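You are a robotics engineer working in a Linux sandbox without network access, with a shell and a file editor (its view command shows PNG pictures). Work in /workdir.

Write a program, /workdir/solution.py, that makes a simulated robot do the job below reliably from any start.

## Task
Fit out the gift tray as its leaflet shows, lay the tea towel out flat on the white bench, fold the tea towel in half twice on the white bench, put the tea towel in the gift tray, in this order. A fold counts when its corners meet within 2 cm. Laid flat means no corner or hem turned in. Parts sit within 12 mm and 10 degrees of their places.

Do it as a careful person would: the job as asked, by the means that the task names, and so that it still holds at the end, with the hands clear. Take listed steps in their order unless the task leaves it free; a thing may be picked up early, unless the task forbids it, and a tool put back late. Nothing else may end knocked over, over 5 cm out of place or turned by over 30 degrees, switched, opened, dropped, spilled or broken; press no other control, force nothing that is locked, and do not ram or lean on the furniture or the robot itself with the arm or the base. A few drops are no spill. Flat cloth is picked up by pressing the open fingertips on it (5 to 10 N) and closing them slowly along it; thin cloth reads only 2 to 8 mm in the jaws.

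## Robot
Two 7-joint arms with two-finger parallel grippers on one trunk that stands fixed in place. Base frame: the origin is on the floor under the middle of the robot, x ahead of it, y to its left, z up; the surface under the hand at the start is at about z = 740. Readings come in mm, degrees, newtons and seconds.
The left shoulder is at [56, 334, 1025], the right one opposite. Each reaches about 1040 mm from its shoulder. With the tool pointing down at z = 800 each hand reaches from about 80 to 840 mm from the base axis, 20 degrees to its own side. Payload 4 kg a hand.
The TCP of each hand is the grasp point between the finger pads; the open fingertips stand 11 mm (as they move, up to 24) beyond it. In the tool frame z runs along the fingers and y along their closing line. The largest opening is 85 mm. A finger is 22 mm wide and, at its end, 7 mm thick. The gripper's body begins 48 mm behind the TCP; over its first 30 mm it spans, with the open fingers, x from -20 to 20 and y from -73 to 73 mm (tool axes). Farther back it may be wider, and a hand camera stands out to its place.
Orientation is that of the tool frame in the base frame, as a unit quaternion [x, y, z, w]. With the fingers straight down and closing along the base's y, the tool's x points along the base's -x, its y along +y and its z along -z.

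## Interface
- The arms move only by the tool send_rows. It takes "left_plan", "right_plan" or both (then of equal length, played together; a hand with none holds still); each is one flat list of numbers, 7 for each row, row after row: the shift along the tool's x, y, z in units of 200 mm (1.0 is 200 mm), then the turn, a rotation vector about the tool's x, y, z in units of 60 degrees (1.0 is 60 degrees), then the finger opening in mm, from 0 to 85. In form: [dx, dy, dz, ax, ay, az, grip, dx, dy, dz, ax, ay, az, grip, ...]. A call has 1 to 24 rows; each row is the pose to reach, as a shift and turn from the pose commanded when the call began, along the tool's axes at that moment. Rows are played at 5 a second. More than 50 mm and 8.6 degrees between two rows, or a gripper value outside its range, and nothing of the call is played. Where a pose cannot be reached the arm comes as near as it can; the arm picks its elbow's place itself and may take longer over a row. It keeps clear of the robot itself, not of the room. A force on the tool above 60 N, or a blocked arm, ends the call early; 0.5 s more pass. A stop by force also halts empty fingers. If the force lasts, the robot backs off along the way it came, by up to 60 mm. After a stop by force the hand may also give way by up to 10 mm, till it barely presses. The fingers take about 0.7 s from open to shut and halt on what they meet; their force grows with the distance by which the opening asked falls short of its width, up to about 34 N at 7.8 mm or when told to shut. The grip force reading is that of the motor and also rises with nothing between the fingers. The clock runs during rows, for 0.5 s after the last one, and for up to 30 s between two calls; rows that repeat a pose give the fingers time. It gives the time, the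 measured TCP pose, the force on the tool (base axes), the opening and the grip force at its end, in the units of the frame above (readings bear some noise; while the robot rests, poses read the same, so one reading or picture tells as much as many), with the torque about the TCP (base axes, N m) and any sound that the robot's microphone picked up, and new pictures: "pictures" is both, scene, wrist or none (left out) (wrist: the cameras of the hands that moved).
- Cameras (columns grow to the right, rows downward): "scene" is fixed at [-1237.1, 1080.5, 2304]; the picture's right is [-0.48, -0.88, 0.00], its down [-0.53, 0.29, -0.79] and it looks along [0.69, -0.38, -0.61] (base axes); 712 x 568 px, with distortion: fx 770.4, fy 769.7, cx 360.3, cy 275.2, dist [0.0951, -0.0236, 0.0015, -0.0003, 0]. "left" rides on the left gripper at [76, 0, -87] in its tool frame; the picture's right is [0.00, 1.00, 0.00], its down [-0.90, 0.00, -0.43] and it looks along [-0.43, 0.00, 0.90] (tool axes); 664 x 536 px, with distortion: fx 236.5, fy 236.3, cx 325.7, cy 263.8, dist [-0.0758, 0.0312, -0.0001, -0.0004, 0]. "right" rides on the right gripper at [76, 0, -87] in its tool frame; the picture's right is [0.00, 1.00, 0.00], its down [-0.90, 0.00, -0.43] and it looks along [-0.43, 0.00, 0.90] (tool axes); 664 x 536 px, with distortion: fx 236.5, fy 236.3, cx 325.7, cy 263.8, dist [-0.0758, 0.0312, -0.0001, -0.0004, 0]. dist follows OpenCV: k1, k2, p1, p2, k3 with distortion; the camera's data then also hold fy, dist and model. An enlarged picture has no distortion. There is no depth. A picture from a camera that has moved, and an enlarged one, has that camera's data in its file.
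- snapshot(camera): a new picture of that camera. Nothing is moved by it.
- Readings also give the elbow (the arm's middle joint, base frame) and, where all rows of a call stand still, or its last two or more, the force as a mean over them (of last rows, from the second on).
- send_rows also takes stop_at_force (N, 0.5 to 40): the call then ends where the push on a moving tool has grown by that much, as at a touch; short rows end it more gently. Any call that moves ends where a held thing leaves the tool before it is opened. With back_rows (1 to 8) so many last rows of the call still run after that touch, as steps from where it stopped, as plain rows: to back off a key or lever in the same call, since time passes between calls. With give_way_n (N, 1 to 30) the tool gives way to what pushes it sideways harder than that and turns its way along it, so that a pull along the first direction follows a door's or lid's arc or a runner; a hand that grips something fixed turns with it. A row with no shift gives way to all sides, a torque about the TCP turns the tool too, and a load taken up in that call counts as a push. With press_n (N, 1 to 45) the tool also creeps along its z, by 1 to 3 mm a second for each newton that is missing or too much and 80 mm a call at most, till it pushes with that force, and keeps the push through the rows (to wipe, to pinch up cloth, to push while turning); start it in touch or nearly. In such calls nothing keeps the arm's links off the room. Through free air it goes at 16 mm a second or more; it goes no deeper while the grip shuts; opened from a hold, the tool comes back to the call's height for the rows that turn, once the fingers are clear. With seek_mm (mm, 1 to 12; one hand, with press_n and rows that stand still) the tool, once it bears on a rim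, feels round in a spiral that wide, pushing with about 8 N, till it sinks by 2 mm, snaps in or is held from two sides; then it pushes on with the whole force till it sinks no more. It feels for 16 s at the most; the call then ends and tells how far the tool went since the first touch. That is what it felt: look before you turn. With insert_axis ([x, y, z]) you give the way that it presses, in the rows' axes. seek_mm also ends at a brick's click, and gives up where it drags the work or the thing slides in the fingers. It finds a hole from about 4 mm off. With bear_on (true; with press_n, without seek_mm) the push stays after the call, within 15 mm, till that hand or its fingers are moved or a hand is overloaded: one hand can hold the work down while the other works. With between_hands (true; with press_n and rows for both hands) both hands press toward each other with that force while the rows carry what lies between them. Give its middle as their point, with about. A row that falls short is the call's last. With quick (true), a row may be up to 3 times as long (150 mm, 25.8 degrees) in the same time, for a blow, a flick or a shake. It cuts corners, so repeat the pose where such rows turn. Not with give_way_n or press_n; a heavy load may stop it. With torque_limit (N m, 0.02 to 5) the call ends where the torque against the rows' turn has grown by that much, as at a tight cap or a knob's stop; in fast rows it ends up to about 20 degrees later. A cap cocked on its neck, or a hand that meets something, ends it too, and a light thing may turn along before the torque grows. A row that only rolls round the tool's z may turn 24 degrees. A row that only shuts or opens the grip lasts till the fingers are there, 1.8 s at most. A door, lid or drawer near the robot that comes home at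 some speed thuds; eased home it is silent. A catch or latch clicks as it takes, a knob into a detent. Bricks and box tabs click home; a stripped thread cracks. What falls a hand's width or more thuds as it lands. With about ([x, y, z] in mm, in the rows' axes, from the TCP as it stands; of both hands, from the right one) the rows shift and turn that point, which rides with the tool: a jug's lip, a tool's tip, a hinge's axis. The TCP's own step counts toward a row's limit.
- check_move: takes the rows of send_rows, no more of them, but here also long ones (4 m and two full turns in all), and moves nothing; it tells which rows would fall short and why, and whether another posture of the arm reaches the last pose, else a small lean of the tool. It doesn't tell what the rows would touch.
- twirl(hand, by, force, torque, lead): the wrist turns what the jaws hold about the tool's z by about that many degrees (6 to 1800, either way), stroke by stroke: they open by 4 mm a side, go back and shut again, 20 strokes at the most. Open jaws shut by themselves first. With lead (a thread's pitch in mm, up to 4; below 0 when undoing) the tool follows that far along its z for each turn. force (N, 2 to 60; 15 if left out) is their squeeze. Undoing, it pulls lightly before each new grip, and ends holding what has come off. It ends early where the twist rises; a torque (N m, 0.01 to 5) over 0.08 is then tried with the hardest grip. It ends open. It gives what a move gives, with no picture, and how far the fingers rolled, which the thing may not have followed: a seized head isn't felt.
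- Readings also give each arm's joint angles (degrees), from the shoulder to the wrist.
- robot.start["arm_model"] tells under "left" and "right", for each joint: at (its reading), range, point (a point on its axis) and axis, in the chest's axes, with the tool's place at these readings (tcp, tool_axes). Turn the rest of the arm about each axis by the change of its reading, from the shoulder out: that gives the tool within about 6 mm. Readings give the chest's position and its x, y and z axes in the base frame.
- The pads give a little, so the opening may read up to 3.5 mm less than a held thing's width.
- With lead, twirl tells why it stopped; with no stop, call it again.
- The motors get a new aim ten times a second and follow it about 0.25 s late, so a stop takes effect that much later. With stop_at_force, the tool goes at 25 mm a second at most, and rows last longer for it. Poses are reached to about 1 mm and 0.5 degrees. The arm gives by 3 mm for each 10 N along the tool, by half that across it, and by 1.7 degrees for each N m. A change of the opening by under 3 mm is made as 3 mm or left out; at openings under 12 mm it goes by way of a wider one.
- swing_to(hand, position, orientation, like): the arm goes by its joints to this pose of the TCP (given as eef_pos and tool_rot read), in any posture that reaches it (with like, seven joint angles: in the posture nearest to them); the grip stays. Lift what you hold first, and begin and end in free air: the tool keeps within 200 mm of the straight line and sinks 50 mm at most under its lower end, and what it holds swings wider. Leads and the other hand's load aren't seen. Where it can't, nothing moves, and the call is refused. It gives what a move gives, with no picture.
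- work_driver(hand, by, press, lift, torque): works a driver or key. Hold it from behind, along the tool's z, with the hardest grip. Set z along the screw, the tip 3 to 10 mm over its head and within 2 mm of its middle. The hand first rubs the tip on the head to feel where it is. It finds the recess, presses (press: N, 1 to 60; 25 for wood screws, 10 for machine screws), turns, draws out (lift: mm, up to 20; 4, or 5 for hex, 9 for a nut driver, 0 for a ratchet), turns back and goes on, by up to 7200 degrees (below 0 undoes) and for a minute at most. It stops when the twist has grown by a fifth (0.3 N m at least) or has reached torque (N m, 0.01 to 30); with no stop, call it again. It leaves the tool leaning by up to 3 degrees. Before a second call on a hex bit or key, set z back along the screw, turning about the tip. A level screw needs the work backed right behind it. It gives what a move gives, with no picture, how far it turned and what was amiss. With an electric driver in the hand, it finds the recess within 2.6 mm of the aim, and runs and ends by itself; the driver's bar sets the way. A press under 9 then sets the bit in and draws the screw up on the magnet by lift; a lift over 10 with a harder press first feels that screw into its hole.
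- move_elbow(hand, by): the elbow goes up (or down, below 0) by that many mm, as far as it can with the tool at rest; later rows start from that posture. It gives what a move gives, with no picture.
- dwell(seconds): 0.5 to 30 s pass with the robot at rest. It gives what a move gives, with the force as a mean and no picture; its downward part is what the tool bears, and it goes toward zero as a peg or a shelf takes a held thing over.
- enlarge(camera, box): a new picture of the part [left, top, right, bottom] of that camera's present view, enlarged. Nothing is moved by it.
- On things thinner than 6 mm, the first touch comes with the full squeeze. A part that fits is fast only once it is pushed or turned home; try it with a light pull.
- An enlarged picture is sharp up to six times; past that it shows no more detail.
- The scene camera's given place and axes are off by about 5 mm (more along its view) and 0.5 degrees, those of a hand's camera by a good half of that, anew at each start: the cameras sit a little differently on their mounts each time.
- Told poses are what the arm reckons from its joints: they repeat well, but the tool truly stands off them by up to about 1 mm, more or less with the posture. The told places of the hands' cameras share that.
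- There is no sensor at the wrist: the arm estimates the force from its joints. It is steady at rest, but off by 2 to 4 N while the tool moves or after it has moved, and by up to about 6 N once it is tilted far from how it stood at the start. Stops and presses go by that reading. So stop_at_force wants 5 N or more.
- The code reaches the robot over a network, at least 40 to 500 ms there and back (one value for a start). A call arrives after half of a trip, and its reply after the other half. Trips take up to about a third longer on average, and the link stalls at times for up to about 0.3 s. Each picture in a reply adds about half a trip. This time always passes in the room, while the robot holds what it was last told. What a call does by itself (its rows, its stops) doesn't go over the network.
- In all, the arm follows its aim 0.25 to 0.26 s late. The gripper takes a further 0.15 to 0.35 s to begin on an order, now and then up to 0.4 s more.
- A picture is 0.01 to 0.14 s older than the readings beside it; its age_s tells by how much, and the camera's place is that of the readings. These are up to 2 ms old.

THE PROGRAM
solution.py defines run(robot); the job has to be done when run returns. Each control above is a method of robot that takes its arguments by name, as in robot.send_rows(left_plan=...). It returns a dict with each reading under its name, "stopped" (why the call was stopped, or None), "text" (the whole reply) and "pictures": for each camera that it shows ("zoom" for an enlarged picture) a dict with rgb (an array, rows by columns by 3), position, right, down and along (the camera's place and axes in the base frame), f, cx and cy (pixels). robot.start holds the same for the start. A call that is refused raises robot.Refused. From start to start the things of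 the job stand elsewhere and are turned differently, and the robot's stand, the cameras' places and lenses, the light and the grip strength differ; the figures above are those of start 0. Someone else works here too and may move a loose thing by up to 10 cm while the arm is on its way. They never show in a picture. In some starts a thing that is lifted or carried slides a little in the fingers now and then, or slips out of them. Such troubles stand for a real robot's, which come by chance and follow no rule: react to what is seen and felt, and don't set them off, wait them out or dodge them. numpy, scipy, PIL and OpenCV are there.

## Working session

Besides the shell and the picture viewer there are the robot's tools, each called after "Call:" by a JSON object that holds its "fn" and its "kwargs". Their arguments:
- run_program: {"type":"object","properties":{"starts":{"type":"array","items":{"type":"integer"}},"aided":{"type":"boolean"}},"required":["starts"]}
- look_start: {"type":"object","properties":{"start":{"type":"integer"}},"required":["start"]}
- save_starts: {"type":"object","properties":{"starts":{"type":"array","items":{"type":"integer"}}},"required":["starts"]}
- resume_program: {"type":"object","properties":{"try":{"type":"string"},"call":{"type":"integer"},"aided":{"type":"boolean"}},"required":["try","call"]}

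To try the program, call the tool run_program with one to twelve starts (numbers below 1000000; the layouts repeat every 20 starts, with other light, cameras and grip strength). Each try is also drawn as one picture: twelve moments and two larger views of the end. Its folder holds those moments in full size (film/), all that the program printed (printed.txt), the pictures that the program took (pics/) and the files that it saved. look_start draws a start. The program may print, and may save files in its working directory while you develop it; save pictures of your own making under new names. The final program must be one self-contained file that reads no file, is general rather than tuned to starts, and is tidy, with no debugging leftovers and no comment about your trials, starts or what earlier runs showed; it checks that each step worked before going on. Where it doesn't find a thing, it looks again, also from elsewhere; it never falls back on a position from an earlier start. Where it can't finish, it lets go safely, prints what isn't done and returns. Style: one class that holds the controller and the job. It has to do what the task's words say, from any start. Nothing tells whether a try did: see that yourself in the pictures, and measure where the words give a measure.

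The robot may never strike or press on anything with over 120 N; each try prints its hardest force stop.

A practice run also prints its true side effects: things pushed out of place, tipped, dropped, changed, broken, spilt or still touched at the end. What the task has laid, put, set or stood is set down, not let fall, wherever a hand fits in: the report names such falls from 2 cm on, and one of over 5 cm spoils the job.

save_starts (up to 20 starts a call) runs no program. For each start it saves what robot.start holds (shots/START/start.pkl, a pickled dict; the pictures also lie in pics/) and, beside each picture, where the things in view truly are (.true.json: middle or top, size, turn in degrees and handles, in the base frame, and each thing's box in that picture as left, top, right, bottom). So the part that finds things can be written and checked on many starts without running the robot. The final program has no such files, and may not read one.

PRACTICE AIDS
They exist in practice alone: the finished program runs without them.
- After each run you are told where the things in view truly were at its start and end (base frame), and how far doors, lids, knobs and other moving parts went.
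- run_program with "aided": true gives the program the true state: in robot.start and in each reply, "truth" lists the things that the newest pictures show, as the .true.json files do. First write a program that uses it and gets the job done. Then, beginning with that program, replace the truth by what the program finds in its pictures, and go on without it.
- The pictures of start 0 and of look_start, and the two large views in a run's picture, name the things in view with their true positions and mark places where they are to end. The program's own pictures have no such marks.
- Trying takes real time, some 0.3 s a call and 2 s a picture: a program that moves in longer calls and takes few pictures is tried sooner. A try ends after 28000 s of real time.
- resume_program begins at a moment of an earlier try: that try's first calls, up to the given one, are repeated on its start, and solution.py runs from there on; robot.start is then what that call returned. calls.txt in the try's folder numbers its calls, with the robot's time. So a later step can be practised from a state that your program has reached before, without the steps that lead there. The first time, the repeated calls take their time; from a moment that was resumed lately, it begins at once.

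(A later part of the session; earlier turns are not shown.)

```bash
cd /workdir/dev; cat p/0head.py
```

```text
"""Fits out the gift tray, then spreads the tea towel, folds it twice and lays it in the tray.

Lengths are in mm and angles in degrees, in the robot's base frame.
"""
import cv2
import numpy as np
from scipy import ndimage
from scipy.optimize import least_squares
from scipy.spatial import cKDTree
from scipy.spatial.transform import Rotation

UP = np.array([0.0, 0.0, 1.0])
HANDS = ('left', 'right')
SIDE = {'left': 1, 'right': -1}
SHOULDER = {'left': np.array([60.0, 330.0, 1025.0]), 'right': np.array([60.0, -330.0, 1025.0])}
UPPER_ARM, FOREARM, HAND = 421.0, 314.0, 310.0
TIP = 23.5
CAMERA = np.array([76.0, 0.0, -87.0])
VIEW, WIDE, CLOSE, BROAD = (160, 0, 500, 290), (180, 0, 664, 290), (190, 20, 470, 290), (120, 0, 532, 290)

BENCH = 740.0
TRAY, TRAY_FLOOR, RIM, SLOT = 264.0, 744.0, 770.0, 70.0
DIVIDER, PART_HEIGHT, BOX_WIDTH, PART_TOP = 263.0, 42.0, 50.0, 787.0
# The leaflet's boxes in its order: length, place along the narrow bay, and where the bay has room to lower it.
BOXES = {'pink': (110.0, 76.0, (55.0, 102.5)), 'blue': (75.0, -17.5, (-40.0, 102.5)), 'yellow': (65.0, -92.0, (-90.0, 104.0))}
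BOX_ROW = 104.5
TOWEL, STRIPE, MIDDLE = (313.0, 433.0), 18.0, 229.0
# Warmth and greenness against the white bench.
HUE = {'pink': (0.03, -0.11), 'blue': (-0.22, -0.02), 'yellow': (0.24, 0.075)}


class Stuck(Exception):
    """A step can't be finished."""


def vec(*parts):
    return np.hstack(parts).astype(float)


def unit(v):
    return np.asarray(v, float) / max(np.linalg.norm(v), 1e-9)


def heading(degrees):
    return vec(np.cos(np.radians(degrees)), np.sin(np.radians(degrees)))


def bearing(v):
    return np.degrees(np.arctan2(v[1], v[0]))


def wrapped(angle, middle=0.0, period=360.0):
    return middle + (angle - middle + period / 2) % period - period / 2


def turned(vector):
    return Rotation.from_rotvec(vector, degrees=True).as_matrix()


def downward(yaw, lean=0.0, roll=0.0):
    """Tool axes for fingers pointing down; lean tips them about their closing line, roll along it."""
    return Rotation.from_euler('ZYX', [yaw, 180 - lean, roll], degrees=True).as_matrix()


def pose(tip, yaw, lean=0.0, roll=0.0):
    """Tool pose that puts the shut fingertips at tip."""
    axes = downward(yaw, lean, roll)
    return vec(tip) - TIP * axes[:, 2], axes


def camera_pose(place, z, yaw):
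    return vec(place, z) - downward(yaw) @ CAMERA, downward(yaw)


PARKED = {'left': pose((350, 680, 1050), 180), 'right': pose((420, -340, 1000), 180)}


def posture(hand, at, axes):
    """Where wrist and elbow are, from the shoulder, with the elbow as high as it goes."""
    wrist = at - HAND * axes[:, 2] - SHOULDER[hand]
    line, span = unit(wrist), np.clip(np.linalg.norm(wrist), 200, 730)
    foot = (UPPER_ARM ** 2 - FOREARM ** 2 + span ** 2) / (2 * span)
    return wrist, foot * line + np.sqrt(UPPER_ARM ** 2 - foot ** 2) * unit(UP - line[2] * line)


def strain(hand, at, axes, reach=685):
    """How far a pose lies outside of what the arm reaches at ease with its elbow up; 0 inside."""
    wrist, elbow = posture(hand, at, axes)
    span, bend = np.linalg.norm(wrist), np.degrees(np.arccos(np.clip(unit(wrist - elbow) @ axes[:, 2], -1, 1)))
    return abs(span - np.clip(span, 285, reach)) + max(0, 70 - elbow[:2] @ unit(wrist[:2])) / 3 + 2 * max(0, bend - 104)


def twist(hand, at, axes):
    """How far the wrist is turned from the middle of its range."""
    return wrapped(bearing(axes[:, 0]) - bearing(at - SHOULDER[hand]))


def turn_between(hand, start, goal):
    """The turn about the vertical, the way round that the wrist can go, and the tilt left over in the tool's axes."""
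    yaw = np.subtract(*[bearing(at - SHOULDER[hand]) + twist(hand, at, axes) for at, axes, _ in (goal, start)])
    yaw = wrapped(yaw) if abs(wrapped(yaw)) < 45 else yaw
    return yaw, Rotation.from_matrix(start[1].T @ turned(-yaw * UP) @ goal[1]).as_rotvec(degrees=True)


def reaching(hand, tip, yaw, roll=0.0, pivot=None):
    """Like pose, but tilted about the tip or a pivot, to or from the shoulder, by as little as the arm needs."""
    at, axes = pose(tip, yaw, 0, roll)
    pivot = vec(tip if pivot is None else pivot)
    hinge = vec(heading(bearing(at - SHOULDER[hand]) - 90), 0)
    tried = []
    for tilt in sorted(range(-50, 71), key=abs):
        tilted = pivot + turned(tilt * hinge) @ (at - pivot), turned(tilt * hinge) @ axes
        tried.append((strain(hand, *tilted), tilted))
        if not tried[-1][0]:
            break
    return min(tried, key=lambda entry: entry[0])[1]


def hull(opening):
    """The hand's outermost points in the tool's frame: fingertips, knuckles, body and camera."""
    rings = ((0, 11, opening / 2 + 7, 21), (0, 14, opening / 2 + 24, -22), (0, 20, opening / 2 + 38, -48), (76, 22, 26, -72))
    return np.array([(middle + i * x, j * y, z) for middle, x, y, z in rings for i in (-1, 1) for j in (-1, 1)])


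def scooping(hand, edge, opening):
    """Pose, rolled far over, that puts the outer edge of the lower fingertip at edge."""
    axes = downward(180, 0, 50)
    beyond = np.interp(opening, (0, 20, 40, 60), (TIP, 22.8, 21, 17.7))
    return edge - beyond * axes[:, 2] + np.sign(axes[2, 1]) * (opening / 2 + 7) * axes[:, 1], axes, opening


def lift(points, z):
    points = np.asarray(points, float)
    return np.concatenate([points, np.full(points.shape[:-1] + (1,), float(z))], -1)


def raster(centre, half, step):
    """Places on a grid round centre, x along the rows and y along the columns."""
    lines = [c + np.arange(-h, h + 1e-6, step) for c, h in zip(centre, np.broadcast_to(half, 2))]
    return np.stack(np.meshgrid(*lines, indexing='ij'), -1)


def project(pic, points):
    rays = points - pic['position']
    depth = np.maximum(rays @ pic['along'], 1e-3)
    x, y = rays @ pic['right'] / depth, rays @ pic['down'] / depth
    if 'dist' in pic:
        k1, k2, p1, p2, k3 = pic['dist']
        r2 = np.minimum(x * x + y * y, 4.0)
        scale = 1 + k1 * r2 + k2 * r2 ** 2 + k3 * r2 ** 3
        x, y = x * scale + 2 * p1 * x * y + p2 * (r2 + 2 * x * x), y * scale + p1 * (r2 + 2 * y * y) + 2 * p2 * x * y
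    return np.stack([pic['f'] * x + pic['cx'], pic.get('fy', pic['f']) * y + pic['cy']], -1)


def sample(pic, places, z):
    """The picture's colours at a 2-D array of places; nan where they are out of view or behind the fingers."""
    uv = project(pic, lift(places, z)).astype(np.float32)
    rgb = cv2.remap(pic['rgb'].astype(np.float32), uv[..., 0], uv[..., 1], cv2.INTER_LINEAR)
    rows, columns = pic['rgb'].shape[:2]
    fingers = VIEW[3] if 'dist' in pic else rows - 1
    rgb[(uv < 0).any(-1) | (uv[..., 0] > columns - 1) | (uv[..., 1] > fingers)] = np.nan
    return rgb


def tints(pic, places, z, blur=0):
    """Warmth, greenness and lightness, as log ratios to the bench."""
    rgb = sample(pic, places, z)
    logs, clipped = np.log(rgb + 4) - pic['white'], rgb > 252
    least = np.where(clipped, logs, -np.inf).max(-1, keepdims=True)
    sound = np.where(clipped, -np.inf, logs).max(-1, keepdims=True)
    logs = np.where(clipped, np.maximum(logs, np.where(np.isfinite(sound), sound, least)), logs)
    tint = np.float32(logs @ np.array([[1, -0.5, 1 / 3], [0, 1, 1 / 3], [-1, -0.5, 1 / 3]]))
    return cv2.GaussianBlur(tint, (0, 0), blur) if blur else tint


def bench_colour(pic):
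    """The logarithms of the commonest bright colour in a wide view."""
    rgb = cv2.GaussianBlur(sample(pic, raster(pic['position'][:2], 450, 4), BENCH), (0, 0), 0.8).reshape(-1, 3)
    rgb = rgb[np.isfinite(rgb[:, 0])]
    level = np.percentile(rgb.mean(1), 70)
    logs = np.log(rgb[(rgb.mean(1) > 0.72 * level) & (rgb.max(1) <= max(250, np.percentile(rgb.max(1), 40)))] + 4)
    hues = logs - logs.mean(1, keepdims=True)
    white = np.median(hues, 0)
    for radius in (0.045, 0.03, 0.018, 0.018):
        away = np.linalg.norm(hues - white, axis=1)
        white = np.median(hues[away <= max(radius, away.min())], 0)
    return white + np.log(level + 4)


def likeness(tint, name, spread):
    hue = vec(HUE[name])
    depth = np.clip(tint[..., :2] @ hue / (hue @ hue), 1, 1.5)
    away = np.linalg.norm(tint[..., :2] - depth[..., None] * hue, axis=-1) / spread
    return np.nan_to_num(np.exp(-away ** 2) * (tint[..., 2] > -0.8))


def beige(tint):
    return np.nan_to_num(np.clip((tint[..., 0] - 0.035) / 0.06, 0, 1) * (tint[..., 1] > -0.03) * (tint[..., 2] > -0.9))


def purple(tint):
    return (tint[..., 1] < -0.16) & (tint[..., 0] < 0.0)


def best_rectangle(score, places, size, angles, rim, gap):
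    """The rectangle with the most score just inside its outline and the least outside: contrast, centre, angle."""
    step = places[1, 0, 0] - places[0, 0, 0]
    around = raster((0, 0), step * np.ceil((np.hypot(*size) / 2 + rim + gap) / step), step)
    best = (-1.0, None, None)
    for angle in angles:
        out = np.maximum(np.abs(around @ heading(angle)) - size[0] / 2, np.abs(around @ heading(angle + 90)) - size[1] / 2)
        inner, outer = (out <= 0) & (out > -rim), (out > gap) & (out <= gap + rim)
        match = cv2.filter2D(np.float32(score), -1, np.float32(inner / inner.sum() - outer / outer.sum()),
                             borderType=cv2.BORDER_CONSTANT)
        index = np.unravel_index(np.argmax(match), match.shape)
        if match[index] > best[0]:
            best = (float(match[index]), places[index], float(angle))
    return best


def outline(pic, centre, angle, size, z, span, pieces, strength):
    """Rows of x, y and side: where the colour's slope is strongest across each piece of a rectangle's sides."""
    found = []
    across = np.arange(-span - 2, span + 2.01, 0.25)
    for side in range(4):
        out, along = heading(angle + 90 * side), heading(angle + 90 * side + 90)
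        middle = centre + out * size[side % 2] / 2
        cuts = np.linspace(-1, 1, pieces + 1) * (size[1 - side % 2] / 2 - span - 2)
        for a, b in zip(cuts, cuts[1:]):
            places = middle + np.linspace(a, b, 40)[:, None, None] * along + across[:, None] * out
            slope = ndimage.gaussian_filter1d(np.median(tints(pic, places, z), 0), 3, axis=0, order=1)[8:-8]
            if np.isfinite(slope).all() and strength(slope).max() > 1:
                found.append((*(middle + (a + b) / 2 * along + across[8 + np.argmax(strength(slope))] * out), side))
    return np.array(found).reshape(-1, 3)


def misfit(points, sides, angle, size):
    """How far points, given from a rectangle's centre, lie outside their sides."""
    sides = sides.astype(int)
    out = np.array([heading(angle + 90 * side) for side in range(4)])[sides]
    return (points * out).sum(1) - np.asarray(size)[sides % 2] / 2


def corrected(pic, fix):
    """The picture with its camera shifted and turned along its own axes."""
    frame = np.column_stack([pic['right'], pic['down'], pic['along']])
    right, down, along = (frame @ turned(fix[3:])).T
    return dict(pic, position=pic['position'] + frame @ fix[:3], right=right, down=down, along=along)


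def fit_rim(pic, centre, angle, whole):
    """Fits the inner edge of the tray's rim, all of it or only round the wide bay: centre, angle, edge points."""
    start = vec(centre, angle)
    for span in (16, 7, 3):
        points = outline(pic, centre, angle, (TRAY, TRAY), RIM, span, 6,
                         lambda slope: -slope[:, 0] * slope[:, 2].clip(0) / 4e-5)
        if not whole:
            points = points[(points[:, :2] - centre) @ heading(angle + 90) < SLOT - 15]

        def errors(x):
            return vec(misfit(points[:, :2] - x[:2], points[:, 2], x[2], (x[3], x[3])), (x[:3] - start) / 50,
                       (x[3] - TRAY) * (0.02 if whole else 2))
        fit = least_squares(errors, vec(centre, angle, TRAY), loss='cauchy')
        centre, angle = fit.x[:2], fit.x[2]
    return centre, angle, points[np.abs(fit.fun[:-4]) < 1.5]


def calibrate(pics, centre, angle):
    """The camera's error on its mount, from views of the tray's rim at several turns of the hand."""
    rays = []
    for pic in pics:
        centre, angle, points = fit_rim(pic, centre, angle, True)
        frame = np.column_stack([pic['right'], pic['down'], pic['along']])
        rays.append(((lift(points[:, :2], RIM) - pic['position']) @ frame, points[:, 2]))

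    def errors(x):
        parts = [x[:3] / 6, x[3:6] / 0.6]
        for pic, (local, sides) in zip(pics, rays):
            true = corrected(pic, x[:6])
            ways = local @ np.array([true['right'], true['down'], true['along']])
            hits = true['position'] + ways * (RIM - true['position'][2]) / ways[:, 2:]
            parts.append(misfit(hits[:, :2] - x[6:8], sides, x[8], (TRAY, TRAY)))
        return np.concatenate(parts)
    fit = least_squares(errors, vec(np.zeros(6), centre, angle), loss='soft_l1')
    return fit.x[:6], fit.x[6:8], fit.x[8], np.sum(np.abs(fit.fun[6:]) < 1)


def spot_box(pic, colour, places, z, allowed=True):
    tint = tints(pic, places, z, 0.6)
    reach = int(8 / (places[1, 0, 0] - places[0, 0, 0])) | 1
    score = ndimage.grey_closing(likeness(tint, colour, 0.085), reach) * allowed
    return best_rectangle(score, places, (BOXES[colour][0], BOX_WIDTH), range(0, 180, 6), 10, 2)


def fit_lid(pic, centre, angle, size, z):
    """Fits a box's top in space: its middle, its axes and the share of its outline that was seen to fit."""
    seen = size
    for span in (7, 3):
        points = outline(pic, centre, angle, seen, z, span, 4, lambda slope: np.linalg.norm(slope * (4, 6, 1), axis=1) / 0.012)
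        fit = least_squares(lambda x: vec(misfit(points[:, :2] - x[:2], points[:, 2], x[2], x[3:]),
                                          (x - vec(centre, angle, seen)) / 30),
                            vec(centre, angle, seen), loss='cauchy')
        centre, angle, seen = fit.x[:2], fit.x[2], fit.x[3:]
    rays = lift(points[:, :2], z) - pic['position']

    def errors(x):
        axes = Rotation.from_euler('ZYX', x[3:], degrees=True).as_matrix()
        hits = pic['position'] + rays * ((x[:3] - pic['position']) @ axes[:, 2] / (rays @ axes[:, 2]))[:, None]
        return vec(misfit(((hits - x[:3]) @ axes)[:, :2], points[:, 2], 0, size), (x[:3] - vec(centre, z)) / 150, x[4:] / 40)
    fit = least_squares(errors, vec(centre, z, angle, 0, 0), loss='cauchy', f_scale=0.4)
    sides = np.bincount(points[np.abs(fit.fun[:-5]) < 0.8, 2].astype(int), minlength=4)
    return fit.x[:3], Rotation.from_euler('ZYX', fit.x[3:], degrees=True).as_matrix(), sides.sum() / 16 * (sides.min() > 1)


def fit_divider(pic, centre, angle):
    """Fits the top edge of the standing divider, seen from above: centre, angle and length."""
    along, across = heading(angle), heading(angle + 90)
    s, t = np.arange(-175, 175, 0.5), np.arange(-25, 25.1, 0.25)
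    card = purple(tints(pic, centre + s[:, None, None] * along + t[:, None] * across, PART_TOP))
    labels, count = ndimage.label(ndimage.binary_closing(card, np.ones((9, 1))))
    if not count:
        return centre, angle, 0.0
    blob = labels == 1 + np.argmax([rows.stop - rows.start for rows, _ in ndimage.find_objects(labels)])
    rows = np.flatnonzero(blob.any(1))
    middles = blob[rows] @ t / blob[rows].sum(1)
    offset, slope = least_squares(lambda x: x[0] + x[1] * s[rows] - middles, (0, 0), loss='cauchy', f_scale=0.5).x
    middle = (s[rows[0]] + s[rows[-1]]) / 2
    return centre + middle * along + (offset + slope * middle) * across, angle + np.degrees(slope), s[rows[-1]] - s[rows[0]]


def straight_edge(slope):
    """Strength of every straight line across the columns, by its slant and its row in the middle column."""
    slants = np.arange(-0.4, 0.401, 0.01)
    rows, columns = np.indices(slope.shape)
    return slants, np.array([ndimage.map_coordinates(slope, (rows + slant * (columns - columns.mean()), columns), order=1).mean(1)
                             for slant in slants])


def towel_in(pic, places, allowed, z=BENCH + 3):
    """The places that the towel covers, and the pieces of its stripes, longest first."""
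    tint = tints(pic, places, z, 0.8)
    cream, green = tint[..., 0] + 0.7 * tint[..., 1], (tint[..., 1] > 0.17) & (tint[..., 0] < 0.25) & (tint[..., 2] > -1.1)
    # Highlights lose their colour, the bench's cast included.
    peak = np.nan_to_num(np.exp(pic['white'].max() + tint[..., 2] + tint[..., 0] / 2))
    least = 0.04 + np.clip((peak - 215) / 35, 0, 1) * (min(0, np.percentile(cream[peak > np.percentile(peak, 94)], 25)) - 0.012)
    cloth = ((cream > least) & (cream < 0.25) & (tint[..., 2] > -0.8) | purple(tint) | green) & allowed
    cloth = ndimage.binary_opening(ndimage.binary_fill_holes(ndimage.binary_closing(cloth, iterations=3)), np.ones((4, 4)))
    labels, count = ndimage.label(cloth)
    printed = np.bincount(labels[purple(tint) | green], minlength=count + 1)[1:]
    if printed.max(initial=0) < 100:
        return np.empty((0, 2)), []
    cloth = labels == 1 + np.argmax(np.bincount(labels.ravel())[1:] * (printed >= 100))
    stripes = purple(tint) & cloth
    leaves = ndimage.distance_transform_edt(stripes) > 5
    labels, count = ndimage.label(ndimage.binary_dilation(stripes & ~ndimage.binary_dilation(leaves, iterations=6), iterations=3))
    pieces = [places[(labels == k + 1) & stripes] for k in range(count)]
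    return places[cloth], sorted(pieces, key=extent, reverse=True)


def ends(points):
    """The two points that lie farthest apart, the one with the greater y first."""
    hull = cv2.convexHull(np.float32(points))[:, 0]
    pair = np.unravel_index(np.argmax(np.linalg.norm(hull[:, None] - hull, axis=-1)), (len(hull), len(hull)))
    return sorted(hull[list(pair)].astype(float), key=lambda point: -point[1])


def extent(points):
    return np.linalg.norm(np.subtract(*ends(points)))


def near(points, place, radius):
    return points[np.linalg.norm(points - place, axis=1) < radius]


def stripe_corner(cloth, stripe, end, body=None):
    """The corner at a stripe's end, with the bearings from it along the stripe and across the towel."""
    centre = near(stripe, end, 45).mean(0)
    along = bearing(centre - near(stripe, end, 14).mean(0))
    body = near(cloth, centre, 70).mean(0) - centre if body is None else body
    across = along + 90 * np.sign(heading(along + 90) @ body + 1e-6)
    return centre + (end - centre) @ heading(along) * heading(along) - STRIPE * heading(across), along, across


def hem_corners(cloth, stripe):
    """The corners at both ends of a stripe that runs from left to right, and whether the towel lies beyond it."""
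    left, right = ends(stripe)
    out = heading(bearing(left - right) - 90)
    aside = (near(cloth, (left + right) / 2, 150) - left) @ out
    beyond = np.sum(aside > 30) > np.sum(aside < -30)
    return {hand: stripe_corner(cloth, stripe, end, out if beyond else -out) for hand, end in zip(HANDS, (left, right))}, beyond


def outermost(cloth, stripes, way):
    """The corner that sticks out farthest at that bearing, with the bearings of its hems."""
    point = cloth[np.argmax(cloth @ heading(way))]
    for stripe in stripes:
        for end in ends(stripe):
            if extent(stripe) > 30 and np.linalg.norm(end - point) < 32:
                corner = stripe_corner(cloth, stripe, end)
                if np.linalg.norm(corner[0] - point) < 16:
                    return corner
    inward = bearing(near(cloth, point, 55).mean(0) - point)
    return point, inward - 45, inward + 45


def tips(cloth, stripes):
    """The corners of the towel's outline, the sharpest first."""
    return sorted((outermost(cloth, stripes, way) for way in range(0, 360, 20)), key=lambda corner: len(near(cloth, corner[0], 60)))


def flaw(cloth, stripe):
    """By how much a long hem falls short, in its length or at a corner, of lying out straight."""
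    gaps = [np.linalg.norm(cloth - point, axis=1).min() for point, _, _ in hem_corners(cloth, stripe)[0].values()]
    return max(TOWEL[1] - extent(stripe) - 4, *gaps)


def oblong(cloth):
    """The least rectangle round the cloth: middle, size along x and y, turn, and the widest gap at its corners."""
    turn = wrapped(cv2.minAreaRect(np.float32(cloth))[2], 0, 90)
    axes = np.array([heading(turn), heading(turn + 90)])
    local = cloth @ axes.T
    low, high = np.percentile(local, (0.3, 99.7), axis=0)
    gap = max(np.linalg.norm(local - (x, y), axis=1).min() for x in (low[0], high[0]) for y in (low[1], high[1]))
    return (low + high) / 2 @ axes, high - low, turn, gap
```

```bash
cd /workdir/dev; cat p/1move.py; cat p/2tray.py
```

```text
class GiftJob:
    """Controls the two arms and does the job."""

    def __init__(self, robot):
        self.robot = robot
        self.at, self.axes, self.white, self.yaw = {}, {}, {}, {}
        self.read(robot.start)
        self.grip = {hand: min(85.0, self.width(hand)) for hand in HANDS}
        self.fix = {hand: np.zeros(6) for hand in HANDS}
        self.tray, self.skew = None, 0.0
        self.edge = self.side = self.board = self.foot = None

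    # Moving

    def read(self, reply):
        self.reply = reply
        for hand in HANDS:
            self.at[hand] = vec(reply[hand + '_eef_pos'])
            self.axes[hand] = Rotation.from_quat(reply[hand + '_tool_rot']).as_matrix()
        return reply

    def tip(self, hand):
        return self.at[hand] + TIP * self.axes[hand][:, 2]

    def width(self, hand):
        return self.reply[hand + '_grip_width']

    def shifted(self, hand, shift, grip=None):
        return self.at[hand] + shift, self.axes[hand], self.grip[hand] if grip is None else grip

    def play(self, paths, **options):
        """Sends rows of (position, axes, opening) for each hand; tells whether all of them were played."""
        count = max(len(path) for path in paths.values())
        paths = {hand: list(path) + [path[-1]] * (count - len(path)) for hand, path in paths.items()}
        for first in range(0, count, 24):
            plans = {}
            for hand, path in paths.items():
                rows, back = [], self.axes[hand].T
                for at, axes, grip in path[first:first + 24]:
                    turn = Rotation.from_matrix(back @ axes).as_rotvec(degrees=True)
                    rows += [*(back @ (at - self.at[hand]) / 200), *(turn / 60), grip]
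                    self.grip[hand] = grip
                plans[hand + '_plan'] = [float(value) for value in rows]
            if self.read(self.robot.send_rows(pictures='none', **plans, **options))['stopped']:
                return False
            last = min(first + 23, count - 1)
            if 'press_n' not in options and any(np.linalg.norm(self.at[h] - paths[h][last][0]) > 12 for h in paths):
                return False
        return True

    def move(self, ways, step=42.0, rest=0, **options):
        """Moves the hands together along straight lines through their (position, axes[, opening]) waypoints."""
        highest = SHOULDER['right'][2] + posture('right', self.at['right'], self.axes['right'])[1][2]
        if 'right' in ways and self.reply['right_elbow'][2] < highest - 45:
            self.read(self.robot.move_elbow(hand='right', by=float(highest - self.reply['right_elbow'][2])))
        paths = {hand: [] for hand in ways}
        now = {hand: self.shifted(hand, 0) for hand in ways}
        for k in range(max(len(way) for way in ways.values())):
            goal = {hand: (*way[min(k, len(way) - 1)], now[hand][2])[:3] for hand, way in ways.items()}
            turns = {hand: turn_between(hand, now[hand], goal[hand]) for hand in ways}
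            count = 1 + int(max(max(np.linalg.norm(goal[hand][0] - now[hand][0]) / step,
                                    (abs(yaw) + np.linalg.norm(tilt)) / 7.5) for hand, (yaw, tilt) in turns.items()))
            for hand, (yaw, tilt) in turns.items():
                at, axes, _ = now[hand]
                paths[hand] += [(at + s * (goal[hand][0] - at), turned(s * yaw * UP) @ axes @ turned(s * tilt), goal[hand][2])
                                for s in np.linspace(0, 1, count + 1)[1:]]
            now = goal
        return self.play({hand: path + path[-1:] * rest for hand, path in paths.items()}, **options)

    def go(self, hand, *waypoints, **options):
        return self.move({hand: waypoints}, **options)

    def swing(self, hand, at, axes):
        """Goes to a pose by the joints, into the posture with the elbow up."""
        like = vec(SIDE[hand] * -bearing(at - SHOULDER[hand]), 20, 0, 90, 0, 70, SIDE[hand] * -twist(hand, at, axes))
        if hand == 'left':
            like += (-25, 5, -40, 10, 15, 0, -15)
        try:
            self.read(self.robot.swing_to(hand=hand, position=at.tolist(), like=like.tolist(),
                                          orientation=Rotation.from_matrix(axes).as_quat().tolist()))
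        except self.robot.Refused:
            return self.go(hand, (at, axes))
        return np.linalg.norm(self.at[hand] - at) < 8

    def let_go(self, hand, opening):
        self.go(hand, *[self.shifted(hand, 0, opening)] * 2, self.shifted(hand, 80 * UP))

    # Looking

    def picture(self, hand, box=None):
        reply = self.robot.enlarge(camera=hand, box=list(box)) if box else self.robot.snapshot(camera=hand)
        pic = corrected(reply['pictures']['zoom' if box else hand], self.fix[hand])
        if hand not in self.white:
            self.white[hand] = bench_colour(pic)
        return dict(pic, white=self.white[hand])

    def view(self, place, z, yaw=180, box=None, hand='left'):
        """Takes a picture with that hand's camera above place, and puts right an arm that has got into a twist."""
        at, axes = camera_pose(place, z, yaw)
        goal = reaching(hand, at + TIP * axes[:, 2], yaw, pivot=vec(place, BENCH))
        rise = max(0, min(z - 110, 890) - self.tip(hand)[2])
        arrived = self.go(hand, self.shifted(hand, UP * rise), (*goal, 85), rest=1)
        joints = self.reply[hand + '_joint angles']
        if z > 1000 and not (arrived and abs(joints[0]) < 110 and joints[1] > 5 and -100 < joints[2] < 25 + 45 * (hand == 'right')):
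            self.swing(hand, *goal)
        return self.picture(hand, box)

    # The tray and its parts

    def in_tray(self, x, y, z):
        return vec(self.tray + x * heading(self.skew) + y * heading(self.skew + 90), z)

    def survey(self):
        """Finds the tray, and with it the errors of the hands' cameras."""
        self.move({hand: [self.shifted(hand, vec(min(0, 430 - self.at[hand][0]), 0, max(0, 1080 - self.at[hand][2])))]
                   for hand in HANDS})
        self.swing('right', *PARKED['right'])
        self.swing('left', *camera_pose((480, 150), 1200, 180))
        self.search_tray()
        self.park('left')
        self.view(self.tray + (60, 0), 1130, hand='right')
        for hand in ('right', 'left'):
            views = [self.view(self.tray - 35 * heading(yaw), 1075, yaw, VIEW, hand) for yaw in (270, 180, 90)]
            fix, centre, angle, count = calibrate(views, self.tray, self.skew)
            if count > 45:
                self.fix[hand], self.tray, self.skew = fix, centre, angle
            if hand == 'right':
                self.park(hand)

    def park(self, hand):
        here = self.tip(hand)
        self.go(hand, self.shifted(hand, UP * max(0, 900 - here[2])), (*PARKED[hand], 85))

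    def search_tray(self):
        for place in ((480, 60), (520, -120), (450, 300)):
            pic, places = self.view(place, 1200), raster((450, place[1] - 50), (300, 450), 4)
            contrast, centre, angle = best_rectangle(beige(tints(pic, places, RIM - 4, 0.6)), places,
                                                     (TRAY + 6, TRAY + 6), range(-40, 45, 5), 24, 2)
            if contrast > 0.5:
                self.tray, self.skew = centre, angle
                return
        raise Stuck("the gift tray wasn't found")

    def rim_seen(self, pic):
        """Measures the tray anew; tells whether it is in the picture."""
        centre, angle, points = fit_rim(pic, self.tray, self.skew, False)
        seen = np.bincount(points[:, 2].astype(int) % 2, minlength=2).min() > 2
        if seen:
            self.tray, self.skew = centre, angle
        return seen

    def view_tray(self):
        for yaw in (180, 150, 210):
            pic = self.view(self.in_tray(30, 40, 0)[:2], 1075, yaw + self.skew, VIEW)
            if self.rim_seen(pic):
                return pic
            self.search_tray()
        raise Stuck("the gift tray's rim can't be measured")

    def overviews(self):
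        """Wide pictures of the bench, the parts' side first, each with the places in it that a hand can get at."""
        for dx, dy in ((90, 680), (40, 250), (10, 560), (40, 800), (60, 0)):
            place = self.tray + (dx, dy)
            places = raster((self.tray[0] + 50, place[1]), (270, 390), 3)
            yield self.view(place, 1200), places, self.clear_of_leaflet(places)

    def clear_of_leaflet(self, places):
        x, y = np.moveaxis(places - self.tray, -1, 0)
        return (x < 90) | (y > 640) | (np.maximum(np.abs(x), np.abs(y)) < TRAY / 2 + 10)

    def carry(self, z, x, y):
        """Lifts the left hand's load to z and takes it over that place of the tray; tells whether it is still held."""
        here, goal = self.tip('left'), self.in_tray(x, y, z)
        way = [self.shifted('left', UP * 25), self.shifted('left', UP * (z - here[2]))]
        if here[1] > goal[1] + 300:
            way.append(pose((max(goal[0], 420), here[1] - 100, z), 180 + self.skew))
            way.append(pose((max(goal[0], 420), goal[1] + 200, z), 180 + self.skew))
        return self.go('left', *way, pose(goal, 180 + self.skew), rest=1) and self.width('left') > 1

    def find_divider(self):
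        for pic, places, allowed in self.overviews():
            contrast, centre, angle = best_rectangle(purple(tints(pic, places, PART_TOP - 7, 0.6)) & allowed, places, (255, 8),
                                                     range(-90, 90, 3), 10, 10)
            for _ in range(2 * (contrast > 0.45)):
                pic = self.view(centre - 35 * heading(180 + angle), 1075, 180 + angle, VIEW)
                guess, (centre, angle, length) = centre, fit_divider(pic, centre, angle)
                if abs(length - DIVIDER) < 10 and np.linalg.norm(centre - guess) < 15:
                    return centre, wrapped(angle, 0, 180)
        raise Stuck("the divider wasn't found standing")

    def take(self, top, axes, depth, opening, thickness):
        """Grips the thing whose top has that middle; tells whether it is in the fingers."""
        grasp = top + (depth - TIP) * axes[:, 2]
        self.go('left', (grasp - 45 * axes[:, 2], axes, opening), rest=2)
        if self.go('left', (grasp, axes), step=15, rest=1, stop_at_force=12):
            self.play({'left': [self.shifted('left', 0, max(0, thickness - 10))] * 3})
            if abs(self.width('left') - thickness) < 2.5:
                return True
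        self.let_go('left', opening)
        return False

    def divider_seated(self):
        slot = self.in_tray(0, SLOT, 0)[:2]
        centre, angle, length = fit_divider(self.view_tray(), slot, self.skew)
        return length > 230 and abs((centre - slot) @ heading(self.skew + 90)) < 6 and abs(angle - self.skew) < 3

    def seat_divider(self, offset):
        """Presses the divider, held that far from its middle, down lightly and jiggles it into its slots."""
        yaw = 180 + self.skew
        middle, k = self.in_tray(offset, SLOT, 800), np.arange(10)
        self.go('left', pose(middle, yaw), rest=2)
        self.play({'left': [self.shifted('left', 0)] * 6}, press_n=6)
        for size in (1, 1.7, 2.4, 3, 3, 4, 5, 6):
            if self.tip('left')[2] < 775 or self.width('left') < 1:
                break
            k += 10
            waves = size * np.sin(2 * np.pi * k[:, None] / (10, 6, 14))
            self.play({'left': [(vec(middle[:2] + wave[:2], self.at['left'][2]), downward(yaw + 0.3 * wave[2]), 0)
                                for wave in waves]}, press_n=6)
        self.play({'left': [self.shifted('left', 0)] * 4}, press_n=10)

    def fit_in_divider(self):
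        for offset in (0, 45, -45, 20, 75, -75):
            centre, angle = self.find_divider()
            if not self.take(vec(centre + offset * heading(angle), PART_TOP), downward(180 + angle), 17, 13, 3):
                continue
            if self.carry(850, offset, SLOT):
                self.rim_seen(self.picture('left', WIDE))
                self.seat_divider(offset)
            self.let_go('left', 16)
            if self.divider_seated():
                return
        raise Stuck("the divider isn't in its slots")

    def measure_box(self, colour, centre, angle):
        """Looks closely at a box: the middle and the axes of its lid, or None."""
        best = (0.0, None)
        for turn in (0, 25, -25):
            yaw = wrapped(angle + turn, 180, 180)
            pic = self.view(centre + turn * heading(yaw + 90), 960, yaw, CLOSE)
            places = raster(centre, 130, 2)
            contrast, centre, angle = spot_box(pic, colour, places, PART_TOP, self.clear_of_leaflet(places))
            if contrast < 0.3 and turn:
                break
            middle, axes, share = fit_lid(pic, centre, angle, (BOXES[colour][0], BOX_WIDTH), PART_TOP)
            if contrast > 0.3 and share > best[0] and axes[2, 2] > 0.75:
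                best = (share, (middle, axes))
            if best[0] > 0.75:
                break
        return best[1]

    def find_box(self, colour):
        for pic, places, allowed in self.overviews():
            contrast, centre, angle = spot_box(pic, colour, places, PART_TOP, allowed)
            lid = contrast > 0.22 and self.measure_box(colour, centre, angle)
            if lid:
                return lid
        raise Stuck(f"the {colour} box wasn't found")

    def box_seated(self, colour):
        """Looks whether the box is at its place, and feels with a light press whether it is all the way down."""
        pic = self.view_tray()
        goal = self.in_tray(BOXES[colour][1], BOX_ROW, PART_TOP)
        contrast, centre, angle = spot_box(pic, colour, raster(goal[:2], 90, 2), PART_TOP)
        if contrast < 0.2 or np.linalg.norm(centre - goal[:2]) > 11:
            return False
        self.go('left', (*pose(goal + 40 * UP, 180 + self.skew), 0), rest=2)
        self.go('left', pose(goal + UP, 180 + self.skew), step=12, stop_at_force=12)
        return self.tip('left')[2] < PART_TOP + 4

    def lower_box(self, colour):
        """Lowers the held box where the bay has most room for it and slides it to its place."""
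        _, place, entry = BOXES[colour]
        yaw = 180 + self.skew
        for dx, dy in ((0, 0), (-4, -1), (4, -1), (0, -3), (-8, 0), (8, 0)):
            self.go('left', pose(self.in_tray(entry[0] + dx, entry[1] + dy, 828), yaw), rest=1)
            if self.go('left', pose(self.in_tray(entry[0] + dx, entry[1] + dy, 788), yaw), step=12, stop_at_force=12):
                return self.go('left', pose(self.in_tray(entry[0] + dx, BOX_ROW, 788), yaw),
                               pose(self.in_tray(place, BOX_ROW, 788), yaw), step=10)
            self.go('left', self.shifted('left', UP * (830 - self.tip('left')[2])))
        self.go('left', pose(self.in_tray(0, -40, 830), yaw))
        self.go('left', pose(self.in_tray(0, -40, 774), yaw), step=12, stop_at_force=12)

    def fit_in_box(self, colour):
        for _ in range(6):
            middle, lid = self.find_box(colour)
            yaw = wrapped(bearing(lid[:, 0]), 180, 180)
            lean = np.degrees(np.arcsin(-lid[:2, 2] @ heading(yaw)))
            beside_divider = np.linalg.norm((middle - self.in_tray(0, BOX_ROW, 0))[:2] / (150, 30)) < 1
            if beside_divider and middle[2] < PART_TOP + 5:
                return self.box_seated(colour)
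            depth = min(13, middle[2] - PART_TOP) if beside_divider else 13
            roll = np.degrees(np.arcsin(lid[:2, 2] @ heading(yaw + 90)))
            if not self.take(middle, downward(yaw, lean * (abs(lean) > 3.5), roll * (abs(roll) > 10)), depth, 62, BOX_WIDTH):
                continue
            if self.carry(855, *BOXES[colour][2]):
                self.rim_seen(self.picture('left', WIDE))
                self.lower_box(colour)
            self.let_go('left', 56)
            if self.box_seated(colour):
                return True
        return False
```

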